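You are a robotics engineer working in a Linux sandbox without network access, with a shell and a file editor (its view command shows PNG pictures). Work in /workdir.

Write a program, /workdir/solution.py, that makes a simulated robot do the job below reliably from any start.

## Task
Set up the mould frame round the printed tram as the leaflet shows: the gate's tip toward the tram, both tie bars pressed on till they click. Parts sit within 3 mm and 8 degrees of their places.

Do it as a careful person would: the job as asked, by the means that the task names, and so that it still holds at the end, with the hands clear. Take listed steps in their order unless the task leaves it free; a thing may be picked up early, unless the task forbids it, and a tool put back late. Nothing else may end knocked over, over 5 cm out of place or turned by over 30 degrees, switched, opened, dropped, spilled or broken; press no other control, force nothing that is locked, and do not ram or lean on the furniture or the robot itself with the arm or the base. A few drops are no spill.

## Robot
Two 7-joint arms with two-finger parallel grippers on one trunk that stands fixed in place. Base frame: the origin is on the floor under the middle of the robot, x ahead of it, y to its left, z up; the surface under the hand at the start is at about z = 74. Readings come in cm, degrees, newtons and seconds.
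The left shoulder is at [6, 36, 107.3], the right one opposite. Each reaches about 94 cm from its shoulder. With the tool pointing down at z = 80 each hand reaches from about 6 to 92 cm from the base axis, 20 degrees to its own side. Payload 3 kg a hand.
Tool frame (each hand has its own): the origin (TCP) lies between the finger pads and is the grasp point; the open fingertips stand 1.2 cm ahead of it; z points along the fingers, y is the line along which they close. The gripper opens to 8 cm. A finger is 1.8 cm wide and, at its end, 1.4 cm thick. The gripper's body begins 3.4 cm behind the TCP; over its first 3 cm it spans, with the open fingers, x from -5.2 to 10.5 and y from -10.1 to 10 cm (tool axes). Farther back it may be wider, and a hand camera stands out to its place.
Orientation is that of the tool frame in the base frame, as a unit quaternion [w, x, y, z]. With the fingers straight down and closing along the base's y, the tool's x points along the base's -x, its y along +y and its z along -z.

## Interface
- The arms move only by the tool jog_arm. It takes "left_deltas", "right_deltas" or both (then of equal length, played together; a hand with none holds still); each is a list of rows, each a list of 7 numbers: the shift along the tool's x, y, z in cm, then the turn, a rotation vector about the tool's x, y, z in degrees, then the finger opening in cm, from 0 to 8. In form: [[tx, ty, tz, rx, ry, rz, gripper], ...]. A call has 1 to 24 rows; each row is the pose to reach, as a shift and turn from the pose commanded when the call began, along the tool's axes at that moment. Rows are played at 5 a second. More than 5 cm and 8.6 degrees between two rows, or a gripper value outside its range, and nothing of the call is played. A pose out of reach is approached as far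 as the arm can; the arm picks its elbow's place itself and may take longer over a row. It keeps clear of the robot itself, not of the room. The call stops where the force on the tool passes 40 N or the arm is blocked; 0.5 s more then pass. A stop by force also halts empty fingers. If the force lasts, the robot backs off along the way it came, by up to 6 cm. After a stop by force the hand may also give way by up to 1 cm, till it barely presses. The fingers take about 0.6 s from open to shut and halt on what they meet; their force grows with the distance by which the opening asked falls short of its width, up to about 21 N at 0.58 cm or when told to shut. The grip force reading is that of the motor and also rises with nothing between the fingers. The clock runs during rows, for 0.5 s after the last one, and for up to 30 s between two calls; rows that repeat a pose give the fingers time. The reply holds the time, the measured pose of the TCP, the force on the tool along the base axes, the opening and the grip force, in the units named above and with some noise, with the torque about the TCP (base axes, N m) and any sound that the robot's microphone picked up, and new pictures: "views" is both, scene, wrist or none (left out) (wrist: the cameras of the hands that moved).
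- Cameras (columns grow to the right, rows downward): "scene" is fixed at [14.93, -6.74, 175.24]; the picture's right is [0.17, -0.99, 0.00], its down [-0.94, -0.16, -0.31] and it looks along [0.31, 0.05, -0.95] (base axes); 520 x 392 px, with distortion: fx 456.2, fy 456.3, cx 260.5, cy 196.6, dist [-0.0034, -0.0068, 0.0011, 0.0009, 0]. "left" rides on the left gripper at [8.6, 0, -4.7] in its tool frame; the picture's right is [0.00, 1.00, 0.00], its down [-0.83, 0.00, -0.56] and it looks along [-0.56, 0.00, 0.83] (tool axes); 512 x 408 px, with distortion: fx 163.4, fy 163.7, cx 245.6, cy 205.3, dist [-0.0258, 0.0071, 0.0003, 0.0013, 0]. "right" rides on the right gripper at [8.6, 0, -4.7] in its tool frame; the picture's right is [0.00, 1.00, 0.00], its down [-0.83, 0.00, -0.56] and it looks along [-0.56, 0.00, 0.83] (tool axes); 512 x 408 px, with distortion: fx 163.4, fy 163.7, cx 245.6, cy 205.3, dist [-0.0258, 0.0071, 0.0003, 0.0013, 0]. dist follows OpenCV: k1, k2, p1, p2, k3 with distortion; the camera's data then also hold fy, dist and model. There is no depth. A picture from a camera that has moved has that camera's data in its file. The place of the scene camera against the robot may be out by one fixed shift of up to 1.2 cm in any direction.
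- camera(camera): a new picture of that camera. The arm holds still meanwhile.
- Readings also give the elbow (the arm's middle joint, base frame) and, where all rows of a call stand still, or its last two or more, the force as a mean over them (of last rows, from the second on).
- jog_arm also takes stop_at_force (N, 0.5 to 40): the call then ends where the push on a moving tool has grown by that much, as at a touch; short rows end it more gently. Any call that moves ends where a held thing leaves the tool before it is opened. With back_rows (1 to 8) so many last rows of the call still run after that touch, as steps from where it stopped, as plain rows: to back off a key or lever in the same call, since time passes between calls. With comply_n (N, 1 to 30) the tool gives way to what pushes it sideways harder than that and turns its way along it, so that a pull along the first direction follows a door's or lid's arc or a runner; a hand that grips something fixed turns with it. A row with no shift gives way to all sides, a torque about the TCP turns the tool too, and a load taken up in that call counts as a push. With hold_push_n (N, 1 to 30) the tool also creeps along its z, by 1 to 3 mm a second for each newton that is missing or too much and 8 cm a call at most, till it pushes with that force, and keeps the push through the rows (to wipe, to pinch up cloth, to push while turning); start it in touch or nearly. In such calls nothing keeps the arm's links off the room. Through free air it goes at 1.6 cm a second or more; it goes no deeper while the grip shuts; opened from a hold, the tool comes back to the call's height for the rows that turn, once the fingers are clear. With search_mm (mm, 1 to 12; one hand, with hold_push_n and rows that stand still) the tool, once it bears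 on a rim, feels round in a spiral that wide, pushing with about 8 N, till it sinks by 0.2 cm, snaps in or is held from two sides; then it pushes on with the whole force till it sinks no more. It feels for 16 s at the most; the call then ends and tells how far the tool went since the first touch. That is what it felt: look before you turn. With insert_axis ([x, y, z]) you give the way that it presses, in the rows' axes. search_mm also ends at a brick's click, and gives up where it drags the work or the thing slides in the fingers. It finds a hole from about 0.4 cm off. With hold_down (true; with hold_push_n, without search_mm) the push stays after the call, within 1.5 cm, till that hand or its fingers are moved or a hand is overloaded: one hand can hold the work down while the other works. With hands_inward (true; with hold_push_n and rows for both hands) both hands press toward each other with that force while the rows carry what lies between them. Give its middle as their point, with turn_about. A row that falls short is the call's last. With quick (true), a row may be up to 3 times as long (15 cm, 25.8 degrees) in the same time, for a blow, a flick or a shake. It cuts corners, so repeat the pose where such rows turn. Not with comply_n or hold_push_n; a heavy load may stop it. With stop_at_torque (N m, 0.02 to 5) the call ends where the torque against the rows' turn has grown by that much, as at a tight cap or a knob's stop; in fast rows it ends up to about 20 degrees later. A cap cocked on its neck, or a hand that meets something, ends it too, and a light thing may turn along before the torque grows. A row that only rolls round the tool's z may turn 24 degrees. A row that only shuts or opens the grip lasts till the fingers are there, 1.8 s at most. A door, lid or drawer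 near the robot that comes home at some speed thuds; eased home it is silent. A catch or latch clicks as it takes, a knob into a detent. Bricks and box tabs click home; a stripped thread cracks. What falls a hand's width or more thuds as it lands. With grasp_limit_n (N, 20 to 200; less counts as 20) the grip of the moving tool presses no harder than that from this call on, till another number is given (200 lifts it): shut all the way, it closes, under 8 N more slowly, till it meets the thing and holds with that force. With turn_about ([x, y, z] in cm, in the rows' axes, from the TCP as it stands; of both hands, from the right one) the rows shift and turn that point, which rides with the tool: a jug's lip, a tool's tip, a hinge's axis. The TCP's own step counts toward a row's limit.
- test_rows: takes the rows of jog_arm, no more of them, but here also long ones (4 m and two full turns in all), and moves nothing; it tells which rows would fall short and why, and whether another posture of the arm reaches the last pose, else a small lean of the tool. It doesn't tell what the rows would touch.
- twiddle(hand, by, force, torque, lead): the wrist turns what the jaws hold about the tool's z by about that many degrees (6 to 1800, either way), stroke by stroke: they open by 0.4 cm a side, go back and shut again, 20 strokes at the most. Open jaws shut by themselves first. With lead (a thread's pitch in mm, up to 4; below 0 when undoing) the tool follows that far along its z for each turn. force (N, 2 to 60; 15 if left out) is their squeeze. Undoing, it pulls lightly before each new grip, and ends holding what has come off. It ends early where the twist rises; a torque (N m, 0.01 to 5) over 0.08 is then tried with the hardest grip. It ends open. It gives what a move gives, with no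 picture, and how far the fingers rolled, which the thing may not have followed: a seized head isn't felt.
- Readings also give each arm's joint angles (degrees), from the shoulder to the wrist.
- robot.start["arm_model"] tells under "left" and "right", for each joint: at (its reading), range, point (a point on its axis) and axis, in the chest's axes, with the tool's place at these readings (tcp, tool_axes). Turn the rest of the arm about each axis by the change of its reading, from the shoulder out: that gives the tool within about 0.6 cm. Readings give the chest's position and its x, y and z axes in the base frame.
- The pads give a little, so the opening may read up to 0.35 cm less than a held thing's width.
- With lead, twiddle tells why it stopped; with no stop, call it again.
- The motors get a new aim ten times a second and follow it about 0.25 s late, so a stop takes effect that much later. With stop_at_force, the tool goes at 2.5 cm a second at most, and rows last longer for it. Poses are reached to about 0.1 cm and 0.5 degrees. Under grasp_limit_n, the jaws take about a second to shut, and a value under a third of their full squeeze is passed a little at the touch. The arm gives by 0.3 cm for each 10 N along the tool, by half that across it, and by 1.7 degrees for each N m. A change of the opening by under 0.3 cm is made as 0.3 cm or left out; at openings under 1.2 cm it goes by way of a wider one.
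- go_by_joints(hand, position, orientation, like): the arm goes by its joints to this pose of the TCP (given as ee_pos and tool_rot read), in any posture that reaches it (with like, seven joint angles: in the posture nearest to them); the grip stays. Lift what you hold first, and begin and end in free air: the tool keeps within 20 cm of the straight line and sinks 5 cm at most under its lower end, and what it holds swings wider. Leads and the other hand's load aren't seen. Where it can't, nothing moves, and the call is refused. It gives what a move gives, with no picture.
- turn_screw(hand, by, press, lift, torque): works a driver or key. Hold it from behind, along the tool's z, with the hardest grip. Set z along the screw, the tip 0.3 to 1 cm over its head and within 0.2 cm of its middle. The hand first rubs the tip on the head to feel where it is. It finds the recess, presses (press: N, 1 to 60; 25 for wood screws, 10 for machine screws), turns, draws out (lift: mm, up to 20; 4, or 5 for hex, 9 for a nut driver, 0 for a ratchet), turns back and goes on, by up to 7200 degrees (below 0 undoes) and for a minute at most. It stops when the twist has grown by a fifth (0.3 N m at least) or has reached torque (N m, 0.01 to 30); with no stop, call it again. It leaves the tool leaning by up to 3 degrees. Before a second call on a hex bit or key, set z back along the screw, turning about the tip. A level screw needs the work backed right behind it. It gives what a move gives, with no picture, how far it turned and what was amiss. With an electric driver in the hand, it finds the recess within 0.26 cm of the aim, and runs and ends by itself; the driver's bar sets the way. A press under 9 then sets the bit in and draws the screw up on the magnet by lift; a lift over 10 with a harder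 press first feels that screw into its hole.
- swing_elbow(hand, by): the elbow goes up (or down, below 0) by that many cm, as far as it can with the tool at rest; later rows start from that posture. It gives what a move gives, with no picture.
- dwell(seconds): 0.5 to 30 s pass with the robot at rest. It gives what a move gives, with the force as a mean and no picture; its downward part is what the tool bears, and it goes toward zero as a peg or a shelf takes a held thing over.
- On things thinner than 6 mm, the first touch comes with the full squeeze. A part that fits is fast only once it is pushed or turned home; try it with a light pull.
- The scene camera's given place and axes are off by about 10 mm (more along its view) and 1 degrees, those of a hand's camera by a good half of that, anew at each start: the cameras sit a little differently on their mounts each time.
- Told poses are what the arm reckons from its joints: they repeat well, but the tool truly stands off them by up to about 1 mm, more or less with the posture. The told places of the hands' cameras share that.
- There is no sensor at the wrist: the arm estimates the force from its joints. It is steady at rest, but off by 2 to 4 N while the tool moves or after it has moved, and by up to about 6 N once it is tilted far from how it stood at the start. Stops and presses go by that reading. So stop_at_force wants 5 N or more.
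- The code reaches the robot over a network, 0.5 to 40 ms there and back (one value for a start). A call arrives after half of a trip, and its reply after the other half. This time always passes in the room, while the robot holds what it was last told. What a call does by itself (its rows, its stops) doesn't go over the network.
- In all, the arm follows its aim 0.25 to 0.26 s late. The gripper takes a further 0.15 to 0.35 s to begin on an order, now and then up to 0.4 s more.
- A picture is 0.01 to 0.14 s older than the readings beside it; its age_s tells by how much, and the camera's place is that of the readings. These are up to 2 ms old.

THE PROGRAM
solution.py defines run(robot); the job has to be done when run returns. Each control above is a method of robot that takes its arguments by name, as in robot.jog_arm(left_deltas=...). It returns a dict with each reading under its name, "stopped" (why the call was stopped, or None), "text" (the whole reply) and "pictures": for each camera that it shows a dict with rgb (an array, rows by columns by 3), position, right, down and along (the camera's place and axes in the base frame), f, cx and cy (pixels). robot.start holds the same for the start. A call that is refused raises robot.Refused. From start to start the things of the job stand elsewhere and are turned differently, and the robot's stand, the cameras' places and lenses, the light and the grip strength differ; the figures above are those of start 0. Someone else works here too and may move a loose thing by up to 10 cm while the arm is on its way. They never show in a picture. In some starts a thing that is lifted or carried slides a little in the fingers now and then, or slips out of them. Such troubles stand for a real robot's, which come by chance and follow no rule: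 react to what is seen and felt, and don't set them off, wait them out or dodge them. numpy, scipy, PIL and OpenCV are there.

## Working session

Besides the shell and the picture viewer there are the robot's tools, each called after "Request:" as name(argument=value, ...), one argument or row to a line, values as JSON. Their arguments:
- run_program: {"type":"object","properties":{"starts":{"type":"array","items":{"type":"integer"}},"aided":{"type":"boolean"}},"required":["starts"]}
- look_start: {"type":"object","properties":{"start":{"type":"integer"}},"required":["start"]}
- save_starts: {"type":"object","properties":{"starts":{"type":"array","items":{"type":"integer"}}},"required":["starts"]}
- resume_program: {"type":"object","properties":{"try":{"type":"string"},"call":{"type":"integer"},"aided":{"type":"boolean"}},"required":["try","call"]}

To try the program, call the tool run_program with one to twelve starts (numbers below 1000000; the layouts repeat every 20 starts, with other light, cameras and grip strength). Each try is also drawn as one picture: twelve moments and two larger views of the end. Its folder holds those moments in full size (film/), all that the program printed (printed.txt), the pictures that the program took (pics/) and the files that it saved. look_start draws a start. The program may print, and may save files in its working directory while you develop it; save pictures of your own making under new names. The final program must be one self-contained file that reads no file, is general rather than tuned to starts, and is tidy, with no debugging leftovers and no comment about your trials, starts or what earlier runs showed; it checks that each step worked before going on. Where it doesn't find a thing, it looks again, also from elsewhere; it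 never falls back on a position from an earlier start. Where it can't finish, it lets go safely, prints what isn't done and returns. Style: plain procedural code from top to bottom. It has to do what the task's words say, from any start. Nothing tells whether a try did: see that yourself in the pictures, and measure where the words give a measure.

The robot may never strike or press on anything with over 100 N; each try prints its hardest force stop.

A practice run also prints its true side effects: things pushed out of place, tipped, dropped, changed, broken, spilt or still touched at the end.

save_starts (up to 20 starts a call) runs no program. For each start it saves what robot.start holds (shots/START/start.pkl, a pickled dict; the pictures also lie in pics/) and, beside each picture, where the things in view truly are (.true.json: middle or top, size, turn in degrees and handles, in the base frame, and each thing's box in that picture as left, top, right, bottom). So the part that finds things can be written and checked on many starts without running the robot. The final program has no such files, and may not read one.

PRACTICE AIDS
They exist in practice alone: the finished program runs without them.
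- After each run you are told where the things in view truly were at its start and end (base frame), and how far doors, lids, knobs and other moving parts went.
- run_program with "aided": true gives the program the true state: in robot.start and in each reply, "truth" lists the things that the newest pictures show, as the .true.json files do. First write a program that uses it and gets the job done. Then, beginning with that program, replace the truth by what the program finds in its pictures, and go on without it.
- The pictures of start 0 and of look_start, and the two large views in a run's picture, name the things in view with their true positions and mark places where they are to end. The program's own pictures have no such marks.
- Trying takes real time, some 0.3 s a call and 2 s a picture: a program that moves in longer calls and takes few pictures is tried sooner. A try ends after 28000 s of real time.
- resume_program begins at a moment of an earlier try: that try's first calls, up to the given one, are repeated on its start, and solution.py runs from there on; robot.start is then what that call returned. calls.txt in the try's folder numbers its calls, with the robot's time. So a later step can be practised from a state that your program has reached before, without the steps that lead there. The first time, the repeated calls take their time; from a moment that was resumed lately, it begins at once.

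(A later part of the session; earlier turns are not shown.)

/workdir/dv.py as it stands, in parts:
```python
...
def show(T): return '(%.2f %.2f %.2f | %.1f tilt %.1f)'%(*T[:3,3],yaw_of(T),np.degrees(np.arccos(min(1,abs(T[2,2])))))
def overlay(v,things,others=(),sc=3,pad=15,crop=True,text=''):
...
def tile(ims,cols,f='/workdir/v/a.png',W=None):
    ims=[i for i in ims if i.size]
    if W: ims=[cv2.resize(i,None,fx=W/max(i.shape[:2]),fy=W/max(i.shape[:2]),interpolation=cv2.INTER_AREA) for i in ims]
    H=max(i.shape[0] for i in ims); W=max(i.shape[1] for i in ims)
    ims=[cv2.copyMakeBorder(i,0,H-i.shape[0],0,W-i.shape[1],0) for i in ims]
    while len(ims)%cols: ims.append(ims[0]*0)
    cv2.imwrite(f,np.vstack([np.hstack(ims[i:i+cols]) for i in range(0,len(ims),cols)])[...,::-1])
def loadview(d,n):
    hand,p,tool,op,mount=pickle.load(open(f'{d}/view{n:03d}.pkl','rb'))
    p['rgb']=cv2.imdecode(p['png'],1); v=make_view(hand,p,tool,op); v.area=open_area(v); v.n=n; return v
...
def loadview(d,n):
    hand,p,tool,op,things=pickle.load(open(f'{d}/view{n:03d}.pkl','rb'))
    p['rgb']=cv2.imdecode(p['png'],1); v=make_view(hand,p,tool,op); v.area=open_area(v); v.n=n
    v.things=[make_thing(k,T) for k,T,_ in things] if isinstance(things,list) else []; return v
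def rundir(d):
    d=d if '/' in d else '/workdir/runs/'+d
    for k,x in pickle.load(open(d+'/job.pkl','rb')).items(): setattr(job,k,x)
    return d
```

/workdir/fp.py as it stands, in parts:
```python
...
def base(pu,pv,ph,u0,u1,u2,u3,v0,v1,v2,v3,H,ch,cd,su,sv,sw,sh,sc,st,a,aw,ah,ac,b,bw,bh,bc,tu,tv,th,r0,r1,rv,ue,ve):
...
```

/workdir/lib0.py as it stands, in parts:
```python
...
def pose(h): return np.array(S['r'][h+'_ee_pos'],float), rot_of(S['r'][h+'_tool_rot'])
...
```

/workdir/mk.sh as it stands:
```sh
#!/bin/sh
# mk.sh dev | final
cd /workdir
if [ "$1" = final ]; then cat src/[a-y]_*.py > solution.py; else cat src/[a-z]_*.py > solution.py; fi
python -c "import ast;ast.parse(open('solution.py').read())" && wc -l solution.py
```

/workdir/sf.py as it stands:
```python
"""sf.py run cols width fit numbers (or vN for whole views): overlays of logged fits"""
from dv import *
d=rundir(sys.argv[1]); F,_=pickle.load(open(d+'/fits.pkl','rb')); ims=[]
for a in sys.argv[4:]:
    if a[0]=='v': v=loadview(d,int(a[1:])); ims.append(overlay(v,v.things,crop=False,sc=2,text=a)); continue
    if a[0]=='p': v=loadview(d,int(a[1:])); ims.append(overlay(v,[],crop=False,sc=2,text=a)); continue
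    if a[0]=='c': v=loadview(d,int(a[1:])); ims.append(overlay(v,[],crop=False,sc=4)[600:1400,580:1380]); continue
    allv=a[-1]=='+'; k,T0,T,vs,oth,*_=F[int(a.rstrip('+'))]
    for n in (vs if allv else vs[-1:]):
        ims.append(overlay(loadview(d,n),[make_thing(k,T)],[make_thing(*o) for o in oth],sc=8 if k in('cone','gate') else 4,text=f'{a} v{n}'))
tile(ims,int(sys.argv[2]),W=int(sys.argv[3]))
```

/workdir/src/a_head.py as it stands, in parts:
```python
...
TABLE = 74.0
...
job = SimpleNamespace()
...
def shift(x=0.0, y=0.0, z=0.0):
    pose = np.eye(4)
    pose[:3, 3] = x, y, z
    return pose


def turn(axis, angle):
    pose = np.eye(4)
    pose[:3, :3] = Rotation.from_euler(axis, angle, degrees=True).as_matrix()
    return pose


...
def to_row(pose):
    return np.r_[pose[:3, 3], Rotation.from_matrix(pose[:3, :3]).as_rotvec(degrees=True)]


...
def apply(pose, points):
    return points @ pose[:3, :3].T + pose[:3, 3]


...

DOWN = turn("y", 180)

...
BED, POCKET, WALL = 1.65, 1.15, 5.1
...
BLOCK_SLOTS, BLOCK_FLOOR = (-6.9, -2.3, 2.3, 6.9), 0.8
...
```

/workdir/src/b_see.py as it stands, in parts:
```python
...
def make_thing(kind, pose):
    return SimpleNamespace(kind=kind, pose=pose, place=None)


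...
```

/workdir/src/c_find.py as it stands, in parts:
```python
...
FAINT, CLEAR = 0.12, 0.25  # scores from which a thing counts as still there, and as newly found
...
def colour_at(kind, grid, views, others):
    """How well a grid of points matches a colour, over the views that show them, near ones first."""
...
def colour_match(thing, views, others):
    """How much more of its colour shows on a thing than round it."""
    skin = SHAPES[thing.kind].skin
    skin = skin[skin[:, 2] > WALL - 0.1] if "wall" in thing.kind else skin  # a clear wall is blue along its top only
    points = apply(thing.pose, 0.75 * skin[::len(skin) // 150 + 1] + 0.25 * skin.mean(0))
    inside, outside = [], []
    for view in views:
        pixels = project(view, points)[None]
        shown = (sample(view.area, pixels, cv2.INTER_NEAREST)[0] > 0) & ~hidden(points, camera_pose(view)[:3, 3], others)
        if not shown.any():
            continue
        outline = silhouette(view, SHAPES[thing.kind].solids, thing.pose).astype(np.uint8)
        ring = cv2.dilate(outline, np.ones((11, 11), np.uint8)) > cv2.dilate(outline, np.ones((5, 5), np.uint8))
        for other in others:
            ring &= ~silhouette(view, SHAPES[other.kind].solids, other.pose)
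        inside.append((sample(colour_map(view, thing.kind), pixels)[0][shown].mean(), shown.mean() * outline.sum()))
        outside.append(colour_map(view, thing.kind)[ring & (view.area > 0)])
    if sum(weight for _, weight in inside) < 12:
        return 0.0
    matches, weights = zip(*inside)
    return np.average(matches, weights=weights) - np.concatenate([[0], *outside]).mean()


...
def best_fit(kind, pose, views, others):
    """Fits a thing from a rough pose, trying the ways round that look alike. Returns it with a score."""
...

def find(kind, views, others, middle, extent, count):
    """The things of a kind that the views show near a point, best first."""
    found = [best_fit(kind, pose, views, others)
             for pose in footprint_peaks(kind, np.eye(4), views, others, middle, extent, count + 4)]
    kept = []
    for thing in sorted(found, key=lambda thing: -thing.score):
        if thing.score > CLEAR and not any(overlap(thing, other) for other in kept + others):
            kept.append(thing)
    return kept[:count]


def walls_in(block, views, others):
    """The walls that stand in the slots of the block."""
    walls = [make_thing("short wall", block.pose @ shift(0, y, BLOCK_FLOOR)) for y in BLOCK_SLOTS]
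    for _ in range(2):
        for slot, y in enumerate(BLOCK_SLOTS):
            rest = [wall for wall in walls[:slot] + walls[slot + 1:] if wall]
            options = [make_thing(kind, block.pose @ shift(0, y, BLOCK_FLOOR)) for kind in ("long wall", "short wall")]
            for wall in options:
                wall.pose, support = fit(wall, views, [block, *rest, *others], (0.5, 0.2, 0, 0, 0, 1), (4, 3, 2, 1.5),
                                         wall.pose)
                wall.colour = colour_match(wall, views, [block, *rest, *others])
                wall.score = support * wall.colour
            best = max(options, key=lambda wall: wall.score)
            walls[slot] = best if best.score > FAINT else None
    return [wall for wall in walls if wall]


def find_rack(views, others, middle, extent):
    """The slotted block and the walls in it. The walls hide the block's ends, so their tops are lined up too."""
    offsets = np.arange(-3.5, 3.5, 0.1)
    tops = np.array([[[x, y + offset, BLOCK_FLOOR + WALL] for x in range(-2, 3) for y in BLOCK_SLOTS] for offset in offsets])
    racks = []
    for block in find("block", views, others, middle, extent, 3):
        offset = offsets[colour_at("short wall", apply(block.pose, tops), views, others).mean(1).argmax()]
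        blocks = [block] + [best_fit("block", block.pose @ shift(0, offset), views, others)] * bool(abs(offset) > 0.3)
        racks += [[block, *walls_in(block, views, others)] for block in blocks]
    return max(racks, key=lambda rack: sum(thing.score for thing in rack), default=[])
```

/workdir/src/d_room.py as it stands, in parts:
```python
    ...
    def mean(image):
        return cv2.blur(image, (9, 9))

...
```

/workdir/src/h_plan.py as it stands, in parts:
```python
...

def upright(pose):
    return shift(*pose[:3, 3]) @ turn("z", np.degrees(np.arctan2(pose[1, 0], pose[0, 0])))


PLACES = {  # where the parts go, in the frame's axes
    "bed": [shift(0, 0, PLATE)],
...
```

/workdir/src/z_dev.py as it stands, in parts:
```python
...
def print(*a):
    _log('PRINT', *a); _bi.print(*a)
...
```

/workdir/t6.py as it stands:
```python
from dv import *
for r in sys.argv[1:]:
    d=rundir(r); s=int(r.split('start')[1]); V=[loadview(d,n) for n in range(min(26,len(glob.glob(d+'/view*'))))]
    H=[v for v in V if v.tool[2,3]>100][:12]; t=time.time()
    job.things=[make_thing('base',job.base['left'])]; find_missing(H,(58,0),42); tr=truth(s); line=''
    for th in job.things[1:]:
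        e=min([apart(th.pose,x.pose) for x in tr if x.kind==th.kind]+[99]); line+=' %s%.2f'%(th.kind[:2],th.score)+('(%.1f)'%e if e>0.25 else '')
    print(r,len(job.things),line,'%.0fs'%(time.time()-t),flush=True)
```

View /workdir/v/a.png

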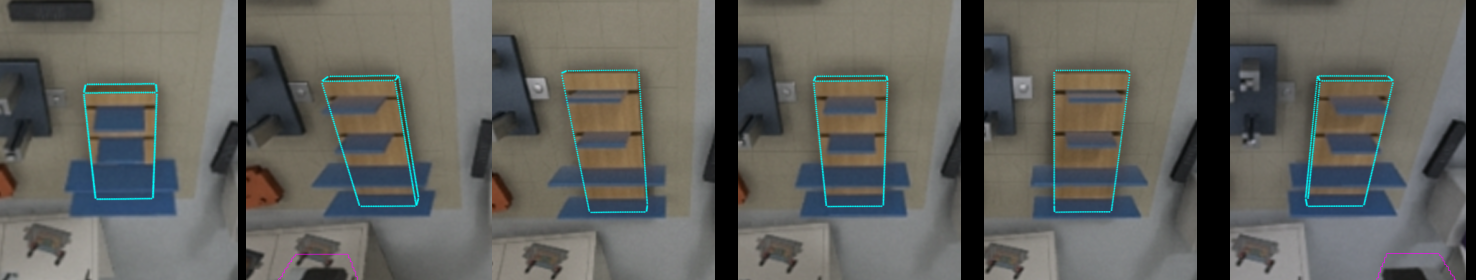

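```bash
cd /workdir && cat > ed.py <<'EOF'
def sub(path, old, new, count=1):
    path='/workdir/src/'+path
    s=open(path).read(); assert old in s, (path, old[:60]); open(path,'w').write(s.replace(old,new,count))
def between(path, a, b, new):
    path='/workdir/src/'+path
    s=open(path).read(); i=s.index(a); j=s.index(b,i) if b else len(s); open(path,'w').write(s[:i]+new+s[j:])
EOF
python - <<'EOF'
from ed import *
sub('c_find.py','def find(kind, views, others, middle, extent, count):','def find(kind, views, others, middle, extent, count, least=CLEAR):')
sub('c_find.py','thing.score > CLEAR','thing.score > least')
sub('c_find.py','find("block", views, others, middle, extent, 3)','find("block", views, others, middle, extent, 10, FAINT)')
sub('c_find.py','best.score > FAINT else','best.score > CLEAR else')
sub('c_find.py','''    return max(racks, key=lambda rack: sum(thing.score for thing in rack), default=[])
''','''    rack = max(racks, key=lambda rack: sum(thing.score for thing in rack), default=[])
    return rack if sum(thing.score for thing in rack) > 0.45 else []
''')
sub('c_find.py','''        offset = offsets[colour_at("short wall", apply(block.pose, tops), views, others).mean(1).argmax()]
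        blocks = [block] + [best_fit("block", block.pose @ shift(0, offset), views, others)] * bool(abs(offset) > 0.3)
        racks += [[block, *walls_in(block, views, others)] for block in blocks]
''','''        blue = colour_at("short wall", apply(block.pose, tops), views, others).mean(1)
        if blue.max() < 0.15:
            racks.append([block])
            continue
        lined_up = best_fit("block", block.pose @ shift(0, offsets[blue.argmax()]), views, others)
        racks += [[option, *walls_in(option, views, others)] for option in (block, lined_up)]
''')
EOF
(python t6.py 012_start10 012_start5 012_start12 010_start2 > o1.txt 2>&1 &  python t6.py 010_start4 010_start11 010_start18 > o2.txt 2>&1; wait); cat o1.txt o2.txt; ./mk.sh dev
```

```text
012_start10 14  bl0.58 lo0.58 lo0.61 sh0.56 sh0.61 be0.88 tr0.86 ga0.88 co0.99 co0.94 co0.94 ti0.89 ti0.61 20s
012_start5 14  bl0.65 lo0.54 lo0.67 sh0.67 sh0.68 be0.86 tr0.83 ga0.82 co0.92 co0.92 co0.86 ti0.89 ti0.87 17s
012_start12 14  bl0.59(99.0) lo0.58 lo0.61 sh0.70 sh0.72 be0.86 tr0.91 ga0.82 co0.96 co0.92 co0.89 ti0.91 ti0.86 20s
010_start2 14  bl0.56(99.0) lo0.41 lo0.32 sh0.36 sh0.40 be0.84 tr0.92 ga0.80 co0.90 co0.88 co0.78 ti0.93 ti0.83 17s
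010_start4 14  bl0.49 lo0.65 lo0.58 sh0.66 sh0.58 be0.87 tr0.85 ga0.86 co0.89 co0.87 co0.83 ti0.92 ti0.71 16s
010_start11 14  bl0.28 lo0.64 lo0.43 sh0.35 sh0.28 be0.88 tr0.87 ga0.86 co0.92 co0.90 co0.90 ti0.87 ti0.82 24s
010_start18 14  bl0.48 lo0.49 lo0.43 sh0.46 sh0.49 be0.80 tr0.82 ga0.75 co0.88 co0.87 co0.86 ti0.86 ti0.82 18s
1393 solution.py
```

```bash
cd /workdir && cat > t8.py <<'EOF'
from dv import *
r=sys.argv[1]; d=rundir(r); s=int(r.split('start')[1]); V=[loadview(d,n) for n in range(min(26,len(glob.glob(d+'/view*'))))]
H=[v for v in V if v.tool[2,3]>100][:12]; base=make_thing('base',job.base['left'])
R=find_rack(H,[base],(58,0),42)
for w in R: print(w.kind,show(w.pose),round(w.score,2),round(w.colour,2))
for w in walls_in(make_thing('block',R[0].pose@turn('z',180)),H,[base]): print(w.kind,show(w.pose),round(w.score,2),round(w.colour,2))
tile([overlay(v,R,sc=3,pad=20) for v in H],6,W=280)
EOF
python t8.py 010_start11
```

```text
block (64.94 18.65 74.13 | 90.3 tilt 0.1) 0.28 0.44
long wall (71.89 18.68 74.93 | 90.8 tilt 0.1) 0.64 0.84
long wall (67.25 18.69 74.93 | 90.2 tilt 0.1) 0.43 0.55
short wall (62.60 18.64 74.93 | 89.9 tilt 0.1) 0.35 0.44
short wall (58.02 18.63 74.92 | 89.9 tilt 0.1) 0.28 0.36
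short wall (58.02 18.63 74.92 | -90.1 tilt 0.1) 0.64 0.84
short wall (62.60 18.64 74.93 | -90.1 tilt 0.1) 0.77 0.95
long wall (67.25 18.69 74.93 | -89.8 tilt 0.1) 0.74 0.94
long wall (71.89 18.68 74.93 | -89.2 tilt 0.1) 0.75 0.99
```

View /workdir/v/a.png

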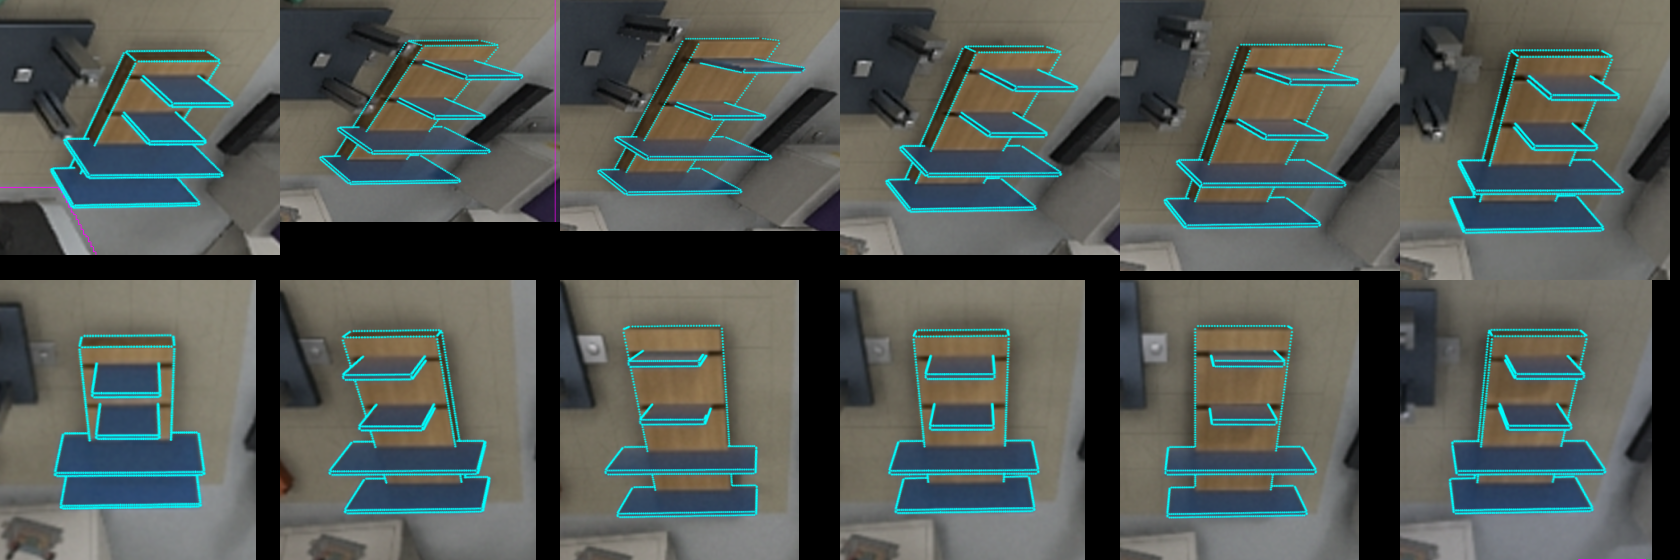

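```bash
cd /workdir && python - <<'EOF'
from ed import *
sub('c_find.py','''    skin = skin[skin[:, 2] > WALL - 0.1] if "wall" in thing.kind else skin  # a clear wall is blue along its top only
''','''    if "wall" in thing.kind:  # a clear wall is truly blue only along its top
        skin = skin * [1, 0, 0] + [0, 0, WALL - 0.2]
''')
sub('c_find.py','''    walls = [make_thing("short wall", block.pose @ shift(0, y, BLOCK_FLOOR)) for y in BLOCK_SLOTS]
    for _ in range(2):
        for slot, y in enumerate(BLOCK_SLOTS):
''','''    slots = [shift(z=TABLE + BLOCK_FLOOR - block.pose[2, 3]) @ upright(block.pose) @ shift(0, y) for y in BLOCK_SLOTS]
    walls = [make_thing("short wall", pose) for pose in slots]
    for _ in range(2):
        for slot, pose in enumerate(slots):
''')
sub('c_find.py','make_thing(kind, block.pose @ shift(0, y, BLOCK_FLOOR)) for kind','make_thing(kind, pose) for kind')
sub('c_find.py','best.score > CLEAR else','best.score > FAINT else')
up='''def upright(pose):
    return shift(*pose[:3, 3]) @ turn("z", np.degrees(np.arctan2(pose[1, 0], pose[0, 0])))


'''
sub('h_plan.py',up,'')
sub('a_head.py','DOWN = turn',up+'DOWN = turn')
EOF
python t8.py 010_start11; python t8.py 010_start2 | head -5; ./mk.sh dev
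```

```text
block (64.94 18.64 74.13 | 90.3 tilt 0.1) 0.28 0.44
long wall (71.96 18.68 74.80 | 91.1 tilt 0.0) 0.71 1.0
long wall (67.31 18.69 74.80 | 90.1 tilt 0.0) 0.76 0.97
short wall (62.63 18.67 74.80 | 89.7 tilt 0.0) 0.78 0.99
short wall (58.04 18.66 74.80 | 89.7 tilt 0.0) 0.76 1.0
short wall (58.04 18.66 74.80 | -90.3 tilt 0.0) 0.76 1.0
short wall (62.63 18.67 74.80 | -90.3 tilt 0.0) 0.78 0.99
long wall (67.31 18.69 74.80 | -89.9 tilt 0.0) 0.75 0.97
long wall (71.96 18.68 74.80 | -88.9 tilt 0.0) 0.71 1.0
block (55.74 18.34 74.11 | 80.3 tilt 0.1) 0.56 0.77
long wall (62.56 17.18 74.80 | 80.2 tilt 0.0) 0.73 0.97
long wall (58.00 17.92 74.80 | 80.3 tilt 0.0) 0.72 0.92
short wall (53.46 18.70 74.80 | 80.2 tilt 0.0) 0.72 0.91
short wall (48.92 19.49 74.80 | 80.8 tilt 0.0) 0.77 0.91
1395 solution.py
```

Request:
run_program(
  starts=[32,23,25,30],
  aided=true,
)

```text
start 32: the program ran to its end; ended at 459 s after 284 calls; force stops 0; side effects: none; picture: runs/013_start32/film.png
truly, at the start (base frame, cm): parting bed middle [59.8, -2.5, 75.1], turned -66.0 degrees; printed tram middle [36.4, 0.8, 75.1], turned 167.0 degrees; pouring gate middle [37.6, -19.4, 74.9], turned 22.0 degrees; locating cone middle [38.4, 11.3, 74.8], turned 81.0 degrees; locating cone middle [60.8, -20.3, 74.8], turned 159.0 degrees; locating cone middle [47.9, -23.2, 74.8], turned -125.0 degrees; long mould wall middle [47.3, 26.0, 77.3], turned -78.0 degrees; long mould wall middle [42.8, 25.0, 77.3], turned -78.0 degrees; short mould wall middle [38.3, 24.0, 77.3], turned -78.0 degrees; short mould wall middle [33.8, 23.0, 77.3], turned -78.0 degrees; tie bar middle [63.1, 30.8, 74.6], turned 94.0 degrees; tie bar middle [39.1, -8.2, 74.6], turned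 106.0 degrees; mould leaflet middle [77.1, 5.0, 87.3], turned -90.0 degrees; green plug middle [50.2, 45.7, 74.7], turned -90.0 degrees; green plug middle [50.2, 52.3, 74.7], turned -90.0 degrees; green lead middle [38.6, 49.0, 74.3]
truly, at the end (base frame, cm): parting bed middle [53.0, -14.9, 75.1], turned -90.0 degrees; printed tram middle [36.4, 0.8, 75.1], turned 167.0 degrees; pouring gate middle [37.6, -19.4, 74.9], turned 22.0 degrees; locating cone middle [38.4, 11.3, 74.8], turned 81.0 degrees; locating cone middle [60.8, -20.3, 74.8], turned 159.0 degrees; locating cone middle [47.9, -23.2, 74.8], turned -125.0 degrees; long mould wall middle [47.3, 26.0, 77.3], turned -78.0 degrees; long mould wall middle [42.8, 25.0, 77.3], turned -78.0 degrees; short mould wall middle [38.3, 24.0, 77.3], turned -78.0 degrees; short mould wall middle [33.8, 23.0, 77.3], turned -78.0 degrees; tie bar middle [63.1, 30.8, 74.6], turned 94.0 degrees; tie bar middle [39.1, -8.2, 74.6], turned 106.0 degrees; green lead middle [38.6, 49.0, 74.3]; filter fan middle [39.8, -37.0, 75.0], turned -78.0 degrees; filter chassis middle [46.8, -52.0, 75.0], turned -90.0 degrees; green plug middle [50.2, 45.7, 74.7], turned -90.0 degrees
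bed: it lies otherwise than it seemed to
bed: it lies otherwise than it seemed to
bed: it lies otherwise than it seemed to
bed: it lies otherwise than it seemed to
bed: it lies otherwise than it seemed to
bed: it does not go in
bed: it does not go in
bed: it has slid too far in the fingers
Not done: bed, cone, cone, cone, tram, gate, long wall, long wall, short wall, short wall, tie bar, tie bar

start 23: the program ran to its end; ended at 817 s after 514 calls; force stops 0; side effects: none; picture: runs/013_start23/film.png
truly, at the start (base frame, cm): parting bed middle [66.5, -17.7, 75.1], turned 33.0 degrees; printed tram middle [53.0, -16.1, 75.1], turned -103.0 degrees; pouring gate middle [64.2, -1.6, 75.2], turned -34.0 degrees; locating cone middle [48.5, -3.6, 74.8], turned 154.0 degrees; locating cone middle [70.0, 1.8, 74.8], turned 106.0 degrees; locating cone middle [47.0, -0.1, 74.8], turned 128.0 degrees; long mould wall middle [55.2, 23.1, 77.3], turned -67.0 degrees; long mould wall middle [51.0, 21.3, 77.3], turned -67.0 degrees; short mould wall middle [46.7, 19.5, 77.3], turned -67.0 degrees; short mould wall middle [42.5, 17.6, 77.3], turned -67.0 degrees; tie bar middle [73.7, 11.6, 74.6], turned 175.0 degrees; tie bar middle [43.9, 6.9, 74.6], turned -65.0 degrees; dust filter middle [56.8, -35.5, 75.0], turned 90.0 degrees; slotted block middle [48.9, 20.4, 74.9], turned -67.0 degrees; filter fan middle [49.8, -42.0, 75.0], turned -78.0 degrees; filter housing middle [66.8, -41.5, 76.0], turned -95.0 degrees
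truly, at the end (base frame, cm): parting bed middle [57.8, 0.0, 76.3], turned -90.0 degrees; printed tram middle [57.8, 0.6, 77.4], turned -90.0 degrees; pouring gate middle [57.8, -4.1, 77.2], turned -90.0 degrees; locating cone middle [59.6, 4.7, 77.6], turned 163.0 degrees; locating cone middle [59.7, -2.8, 77.6], turned 116.0 degrees; long mould wall middle [54.7, 0.0, 77.7], turned -90.0 degrees; long mould wall middle [61.0, 0.0, 77.7], turned -90.0 degrees; short mould wall middle [57.8, 7.2, 77.7], turned 0.0 degrees; short mould wall middle [57.8, -7.2, 77.7], turned -180.0 degrees; tie bar middle [73.7, 11.6, 74.6], turned 175.0 degrees; tie bar middle [57.8, -7.2, 81.1], turned -90.0 degrees; green lead middle [48.6, 44.0, 74.3]; filter fan middle [49.8, -42.0, 75.0], turned -78.0 degrees; yellow lead middle [48.6, 59.0, 74.3]; filter chassis middle [56.8, -57.0, 75.0], turned -90.0 degrees; dust filter middle [56.8, -35.5, 75.0], turned 90.0 degrees
bed: the arm was stopped (stopped in row 5 (right hand): the held thing left the tool; the commanded pose is now the measured one)
bed: it slipped out of the fingers
cone: it has slid too far in the fingers
cone: it has slid too far in the fingers
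long wall: it does not go in
tie bar: there is no room for the hand beside it
tie bar: there is no room for the hand beside it
tie bar: there is no room for the hand beside it
tie bar: there is no room for the hand beside it
tie bar: there is no room for the hand beside it
tie bar: there is no room for the hand beside it
tie bar: there is no room for the hand beside it
tie bar: there is no room for the hand beside it
tie bar: there is no room for the hand beside it
Not done: tie bar

start 25: the program ran to its end; ended at 765 s after 506 calls; force stops 0; side effects: none; picture: runs/013_start25/film.png
truly, at the start (base frame, cm): parting bed middle [55.2, -15.8, 75.1], turned -76.0 degrees; printed tram middle [35.3, -28.1, 75.1], turned 42.0 degrees; pouring gate middle [38.7, 5.8, 74.9], turned 137.0 degrees; locating cone middle [35.5, -22.5, 74.8], turned -78.0 degrees; locating cone middle [34.1, -17.9, 74.8], turned -119.0 degrees; locating cone middle [41.0, -7.6, 74.8], turned 15.0 degrees; long mould wall middle [54.1, 26.0, 77.3], turned -101.0 degrees; long mould wall middle [49.5, 26.8, 77.3], turned -101.0 degrees; short mould wall middle [45.0, 27.7, 77.3], turned -101.0 degrees; short mould wall middle [40.5, 28.6, 77.3], turned -101.0 degrees; tie bar middle [39.2, 14.1, 74.6], turned 29.0 degrees; tie bar middle [62.5, 33.8, 74.6], turned -109.0 degrees; slotted block middle [47.3, 27.3, 74.9], turned -101.0 degrees; dust filter middle [51.8, -30.5, 75.0], turned 90.0 degrees; filter housing middle [61.8, -36.5, 76.0], turned -95.0 degrees; filter fan middle [44.8, -37.0, 75.0], turned -78.0 degrees
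truly, at the end (base frame, cm): parting bed middle [52.8, 5.0, 76.3], turned -90.0 degrees; printed tram middle [52.8, 5.6, 77.4], turned 91.0 degrees; pouring gate middle [52.8, 0.9, 77.2], turned -90.0 degrees; locating cone middle [54.6, 9.7, 77.6], turned -110.0 degrees; locating cone middle [51.0, 9.7, 77.6], turned -104.0 degrees; locating cone middle [54.7, 2.2, 77.6], turned 28.0 degrees; long mould wall middle [49.7, 5.0, 77.7], turned -90.0 degrees; long mould wall middle [55.9, 5.0, 77.7], turned -90.0 degrees; short mould wall middle [52.8, 12.3, 77.7], turned 0.0 degrees; short mould wall middle [52.8, -2.2, 77.7], turned 0.0 degrees; tie bar middle [52.8, -2.2, 81.1], turned 90.0 degrees; tie bar middle [62.5, 33.8, 74.6], turned -109.0 degrees; green lead middle [43.6, 49.0, 74.3]; filter fan middle [44.8, -37.0, 75.0], turned -78.0 degrees; filter chassis middle [51.8, -52.0, 75.0], turned -90.0 degrees; yellow lead middle [43.5, 64.0, 74.3]
gate: it has slid too far in the fingers
gate: it has slid too far in the fingers
gate: it has slid too far in the fingers
gate: it has slid too far in the fingers
tie bar: there is no room for the hand beside it
tie bar: there is no room for the hand beside it
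tie bar: there is no room for the hand beside it
tie bar: there is no room for the hand beside it
tie bar: there is no room for the hand beside it
tie bar: there is no room for the hand beside it
tie bar: there is no room for the hand beside it
tie bar: there is no room for the hand beside it
tie bar: there is no room for the hand beside it
Not done: tie bar

start 30: the program ran to its end; ended at 581 s after 412 calls; force stops 0; side effects: none; picture: runs/013_start30/film.png
truly, at the start (base frame, cm): parting bed middle [66.5, -13.5, 75.1], turned 78.0 degrees; printed tram middle [36.3, 0.7, 75.1], turned -134.0 degrees; pouring gate middle [40.5, -28.3, 74.9], turned 99.0 degrees; locating cone middle [44.8, -14.5, 74.8], turned 25.0 degrees; locating cone middle [38.9, -33.3, 74.8], turned -77.0 degrees; locating cone middle [39.1, -16.0, 74.8], turned -161.0 degrees; long mould wall middle [51.4, 17.8, 77.3], turned -75.0 degrees; long mould wall middle [47.0, 16.5, 77.3], turned -75.0 degrees; short mould wall middle [42.5, 15.3, 77.3], turned -75.0 degrees; short mould wall middle [38.1, 14.1, 77.3], turned -75.0 degrees; tie bar middle [58.8, 21.8, 74.6], turned -21.0 degrees; tie bar middle [45.7, 2.8, 74.6], turned 2.0 degrees; dust filter middle [51.8, -40.5, 75.0], turned 90.0 degrees; slotted block middle [44.7, 15.9, 74.9], turned -75.0 degrees; green plug middle [55.2, 35.7, 74.7], turned -90.0 degrees; filter fan middle [44.8, -47.0, 75.0], turned -78.0 degrees
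truly, at the end (base frame, cm): parting bed middle [52.8, -5.0, 76.3], turned -90.0 degrees; printed tram middle [52.8, -4.4, 77.4], turned -90.0 degrees; pouring gate middle [52.8, -9.1, 77.2], turned -90.0 degrees; locating cone middle [54.6, -7.8, 77.6], turned 62.0 degrees; locating cone middle [54.6, -0.3, 77.6], turned -31.0 degrees; locating cone middle [51.0, -0.3, 77.6], turned -152.0 degrees; long mould wall middle [49.7, -5.0, 77.7], turned -90.0 degrees; long mould wall middle [55.9, -5.0, 77.7], turned -90.0 degrees; short mould wall middle [52.8, 2.3, 77.7], turned -180.0 degrees; short mould wall middle [52.8, -12.2, 77.7], turned -180.0 degrees; tie bar middle [52.8, -12.2, 81.1], turned 90.0 degrees; tie bar middle [52.8, 2.3, 81.1], turned 90.0 degrees; filter fan middle [44.8, -47.0, 75.0], turned -78.0 degrees; green lead middle [43.6, 39.0, 74.3]; dust filter middle [51.8, -40.5, 75.0], turned 90.0 degrees; filter chassis middle [51.8, -62.0, 75.0], turned -90.0 degrees
bed: the arm was stopped (stopped in row 9 (right hand): the held thing left the tool; the commanded pose is now the measured one)
bed: it slipped out of the fingers
tie bar: it does not go in
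The mould frame is set up.
```

```bash
cd /workdir && cat > lg.sh <<'EOF'
#!/bin/sh
# lg.sh run [from to]  -> compact log (calls from..to)
awk -v a=${2:-0} -v b=${3:-99999} '{n=substr($1,2)+0} n>=a && n<=b' runs/$1/log.txt | grep -vE "refit<|seen_place<|calibrate|set_opening<release|FIND [a-z ]* $|best_fit" | sed -e 's/<[a-z_]*//; s/  */ /g; s/\[ /[/g; s/stop_a=/saf/' | cut -c1-${W:-170}
EOF
./lg.sh 013_start32 | head -70
```

```text
#54 find_rack FIND block (40.38 24.46 74.06|102.5 t0.3)0.34 
#54 find_missing FIND_RACK rack b(40.38 24.46 74.06|102.5 t0.3)0.34 l0.42 l0.48 s0.37 s0.33 6s
#54 find_missing FIND bed (60.48 -2.97 73.98|-66.0 t0.6)0.57 
#54 find_missing FIND tram (36.95 0.38 73.77|166.5 t0.3)0.65 
#54 find_missing FIND gate (39.07 -19.55 73.99|21.9 t0.2)0.55 
#54 find_missing FIND cone (60.74 -20.42 73.97|-4.3 t0.1)0.55 (48.51 -23.78 73.96|3.0 t0.0)0.42 (38.32 11.25 74.08|0.8 t0.1)0.31 
#54 find_missing FIND tie bar (63.11 30.83 73.65|4.1 t0.4)0.70 (39.70 -8.68 73.97|15.8 t0.1)0.53 
#54 fill CHOOSE bed (60.48 -2.97 73.98|-66.0 t0.6) left cost 5.8 grip (-1.50 0.00 1.90|-165.0 t10.0) open 7.9 RELAY 
#57 come_down REFIT bed 0.52 
#57 come_down FIND bed (59.72 -2.57 74.03|114.2 t0.1)0.67 
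#57 fill PRINT bed: it lies otherwise than it seemed to
#65 look_again REFIT bed 0.69 
#65 fill CHOOSE bed (60.44 -2.96 74.03|114.2 t0.2) right cost 4.9 grip (1.50 0.00 1.45|-165.0 t10.0) open 7.9 RELAY 
#68 come_down REFIT bed 0.43 
#68 come_down FIND bed (59.90 -1.66 73.93|-65.8 t0.1)0.82 
#68 fill PRINT bed: it lies otherwise than it seemed to
#75 look_again REFIT bed 0.54 
#75 fill CHOOSE bed (60.06 -2.10 73.98|-65.8 t0.1) left cost 4.2 grip (-1.50 0.00 1.45|-165.0 t0.0) open 7.8 RELAY 
#79 come_down REFIT bed 0.91 
#79 come_down FIND bed (59.53 -2.17 73.99|-65.8 t0.3)0.65 
#81 creep jog l saf8 (59.11 -1.23 75.48|129.1 t0.1) miss [0.02 -0.04 0.02] F [0.6 -1.5 0.3] w7.99 
#82 pick REFIT bed 0.86 
#83 set_opening jog l (59.12 -1.22 75.49|129.1 t0.1) miss [0.03 -0.03 0.03] F [0.3 -1.6 0.8] w6.26 
#84 set_down OPEN_SPOT (55.00 -13.00 74.00|-90.0 t0.0) 
#88 creep jog l saf6 (54.94 -11.56 75.51|89.8 t0.2) miss [-0.06 -0.06 0.36] F [0.8 -1.3 0.9] w6.07 TOUCH 
#98 look_again REFIT gate 0.86 
#98 look_again REFIT cone 0.89 
#98 look_again REFIT cone 0.85 
#98 look_again REFIT tie bar 0.91 
#98 find_missing FIND bed (55.42 -13.43 73.88|-99.6 t0.3)0.90 
#98 fill CHOOSE bed (55.42 -13.43 73.88|-99.6 t0.3) right cost 0.2 grip (0.00 0.00 1.45|-0.0 t0.0) open 7.1 
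#101 come_down REFIT bed 0.55 
#101 come_down FIND bed (55.39 -12.51 74.03|-99.6 t0.1)0.87 
#101 fill PRINT bed: it lies otherwise than it seemed to
#108 look_again REFIT cone 0.97 
#108 look_again REFIT cone 0.97 
#108 look_again REFIT tie bar 0.94 
#108 look_again REFIT bed 0.89 
#140 look_again REFIT block 0.53 
#140 look_again REFIT long wall 0.54 
#140 look_again REFIT long wall 0.46 
#140 look_again REFIT short wall 0.68 
#140 look_again REFIT short wall 0.51 
#140 look_again REFIT tram 0.55 
#140 look_again REFIT gate 0.37 
#140 look_again REFIT cone 0.50 
#140 look_again REFIT cone 0.45 
#140 look_again REFIT cone 0.43 
#140 look_again REFIT tie bar 0.72 
#140 look_again REFIT tie bar 0.53 
#140 look_again REFIT bed 0.44 
#140 fill CHOOSE bed (55.35 -13.57 73.25|-99.7 t1.2) right cost 1.9 grip (0.00 0.00 2.30|-0.0 t0.0) open 7.1 
#143 come_down REFIT bed 0.20 
#143 come_down FIND bed (55.41 -12.47 74.02|-99.7 t0.2)0.85 
#143 fill PRINT bed: it lies otherwise than it seemed to
#150 look_again REFIT cone 0.95 
#150 look_again REFIT cone 0.97 
#150 look_again REFIT tie bar 0.93 
#150 look_again REFIT bed 0.88 
#150 fill CHOOSE bed (55.36 -13.48 74.01|-99.6 t0.3) right cost 0.2 grip (0.00 0.00 1.45|-0.0 t0.0) open 7.1 
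#153 come_down REFIT bed 0.51 
#153 come_down FIND bed (55.33 -12.54 74.02|-99.6 t0.1)0.85 
#153 fill PRINT bed: it lies otherwise than it seemed to
#160 look_again REFIT cone 0.95 
#160 look_again REFIT cone 0.92 
#160 look_again REFIT tie bar 0.95 
#160 look_again REFIT bed 0.91 
#160 fill CHOOSE bed (55.35 -13.48 74.04|-99.7 t0.3) right cost 0.2 grip (0.00 0.00 1.45|-0.0 t0.0) open 7.1 
#163 come_down REFIT bed 0.55 
#163 come_down FIND bed (55.37 -12.91 73.97|-99.7 t0.6)0.64 
```

```bash
cd /workdir && for r in 32 23 25 30; do grep calibrate runs/013_start$r/log.txt | cut -c1-130; done; python - <<'EOF'
from dv import *
for r in (32,23,25,30):
    rundir(f'013_start{r}'); print(r,{h:to_row(m) for h,m in job.mount.items()})
EOF
python sf.py 013_start32 4 400 1+
```

```text
#26 calibrate<survey fit0 base v4 (48.46 4.50 74.00|-90.0 t0.0) d [-0.31 -0.15  0.   -0.   -0.   -0.02] s0.55
#26 calibrate<survey fit1 base v4 (48.40 4.45 74.00|-90.0 t0.0) d [-0.06 -0.06  0.   -0.   -0.    0.03] s0.62
#54 calibrate<survey fit2 base v16 (47.71 4.92 74.00|-90.0 t0.0) d [-0.19  0.49 -0.   -0.    0.    0.15] s0.75
#54 calibrate<survey fit3 base v16 (47.71 4.91 74.00|-89.9 t0.0) d [ 0.   -0.   -0.    0.    0.    0.06] s0.80
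#26 calibrate<survey fit0 base v4 (57.79 -0.04 74.00|-90.1 t0.0) d [-0.5  -0.34 -0.   -0.    0.    0.09] s0.76
#26 calibrate<survey fit1 base v4 (57.79 -0.04 74.00|-90.1 t0.0) d [ 0.    0.   -0.   -0.    0.    0.01] s0.84
#54 calibrate<survey fit2 base v16 (57.88 0.05 74.00|-90.0 t0.0) d [-0.05 -0.68 -0.   -0.   -0.   -0.12] s0.74
#54 calibrate<survey fit3 base v16 (57.87 0.05 74.00|-90.0 t0.0) d [-0.    0.   -0.   -0.   -0.    0.01] s0.78
#26 calibrate<survey fit0 base v4 (52.88 4.98 74.00|-90.0 t0.0) d [-0.04  0.5  -0.   -0.   -0.    0.07] s0.68
#26 calibrate<survey fit1 base v4 (52.88 4.98 74.00|-89.9 t0.0) d [-0.    0.   -0.   -0.   -0.    0.02] s0.70
#54 calibrate<survey fit2 base v16 (52.76 5.09 74.00|-89.9 t0.0) d [ 0.23  0.75  0.   -0.   -0.    0.16] s0.75
#54 calibrate<survey fit3 base v16 (52.76 5.10 74.00|-89.9 t0.0) d [ 0.    0.01  0.   -0.    0.    0.03] s0.83
#27 calibrate<survey fit0 base v4 (52.81 -4.95 74.00|-89.9 t0.0) d [-0.36  0.01 -0.   -0.   -0.    0.13] s0.80
#27 calibrate<survey fit1 base v4 (52.81 -4.95 74.00|-89.9 t0.0) d [-0.    0.   -0.   -0.   -0.    0.01] s0.86
#55 calibrate<survey fit2 base v16 (52.91 -4.98 74.00|-90.0 t0.0) d [-0.08 -0.19  0.   -0.   -0.    0.  ] s0.79
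#55 calibrate<survey fit3 base v16 (52.91 -4.98 74.00|-89.9 t0.0) d [ 0.    0.    0.   -0.    0.    0.02] s0.83
32 {'left': array([ 0.27, -0.35,  0.26,  0.18,  0.73,  0.12]), 'right': array([-0.33,  0.16, -0.95,  0.41,  0.01, -0.03])}
23 {'left': array([-0.82,  0.04,  0.04,  0.12,  0.29,  0.95]), 'right': array([-0.35,  0.06, -1.31, -0.98, -0.09, -0.15])}
25 {'left': array([ 0.54,  0.12,  0.22,  0.39,  0.28, -0.02]), 'right': array([ 0.59, -0.35,  0.44, -0.15, -0.08,  0.01])}
30 {'left': array([-0.31, -0.23,  0.02, -0.47,  0.08, -0.27]), 'right': array([ 0.06, -0.46,  0.25,  0.52,  0.21,  0.31])}
```

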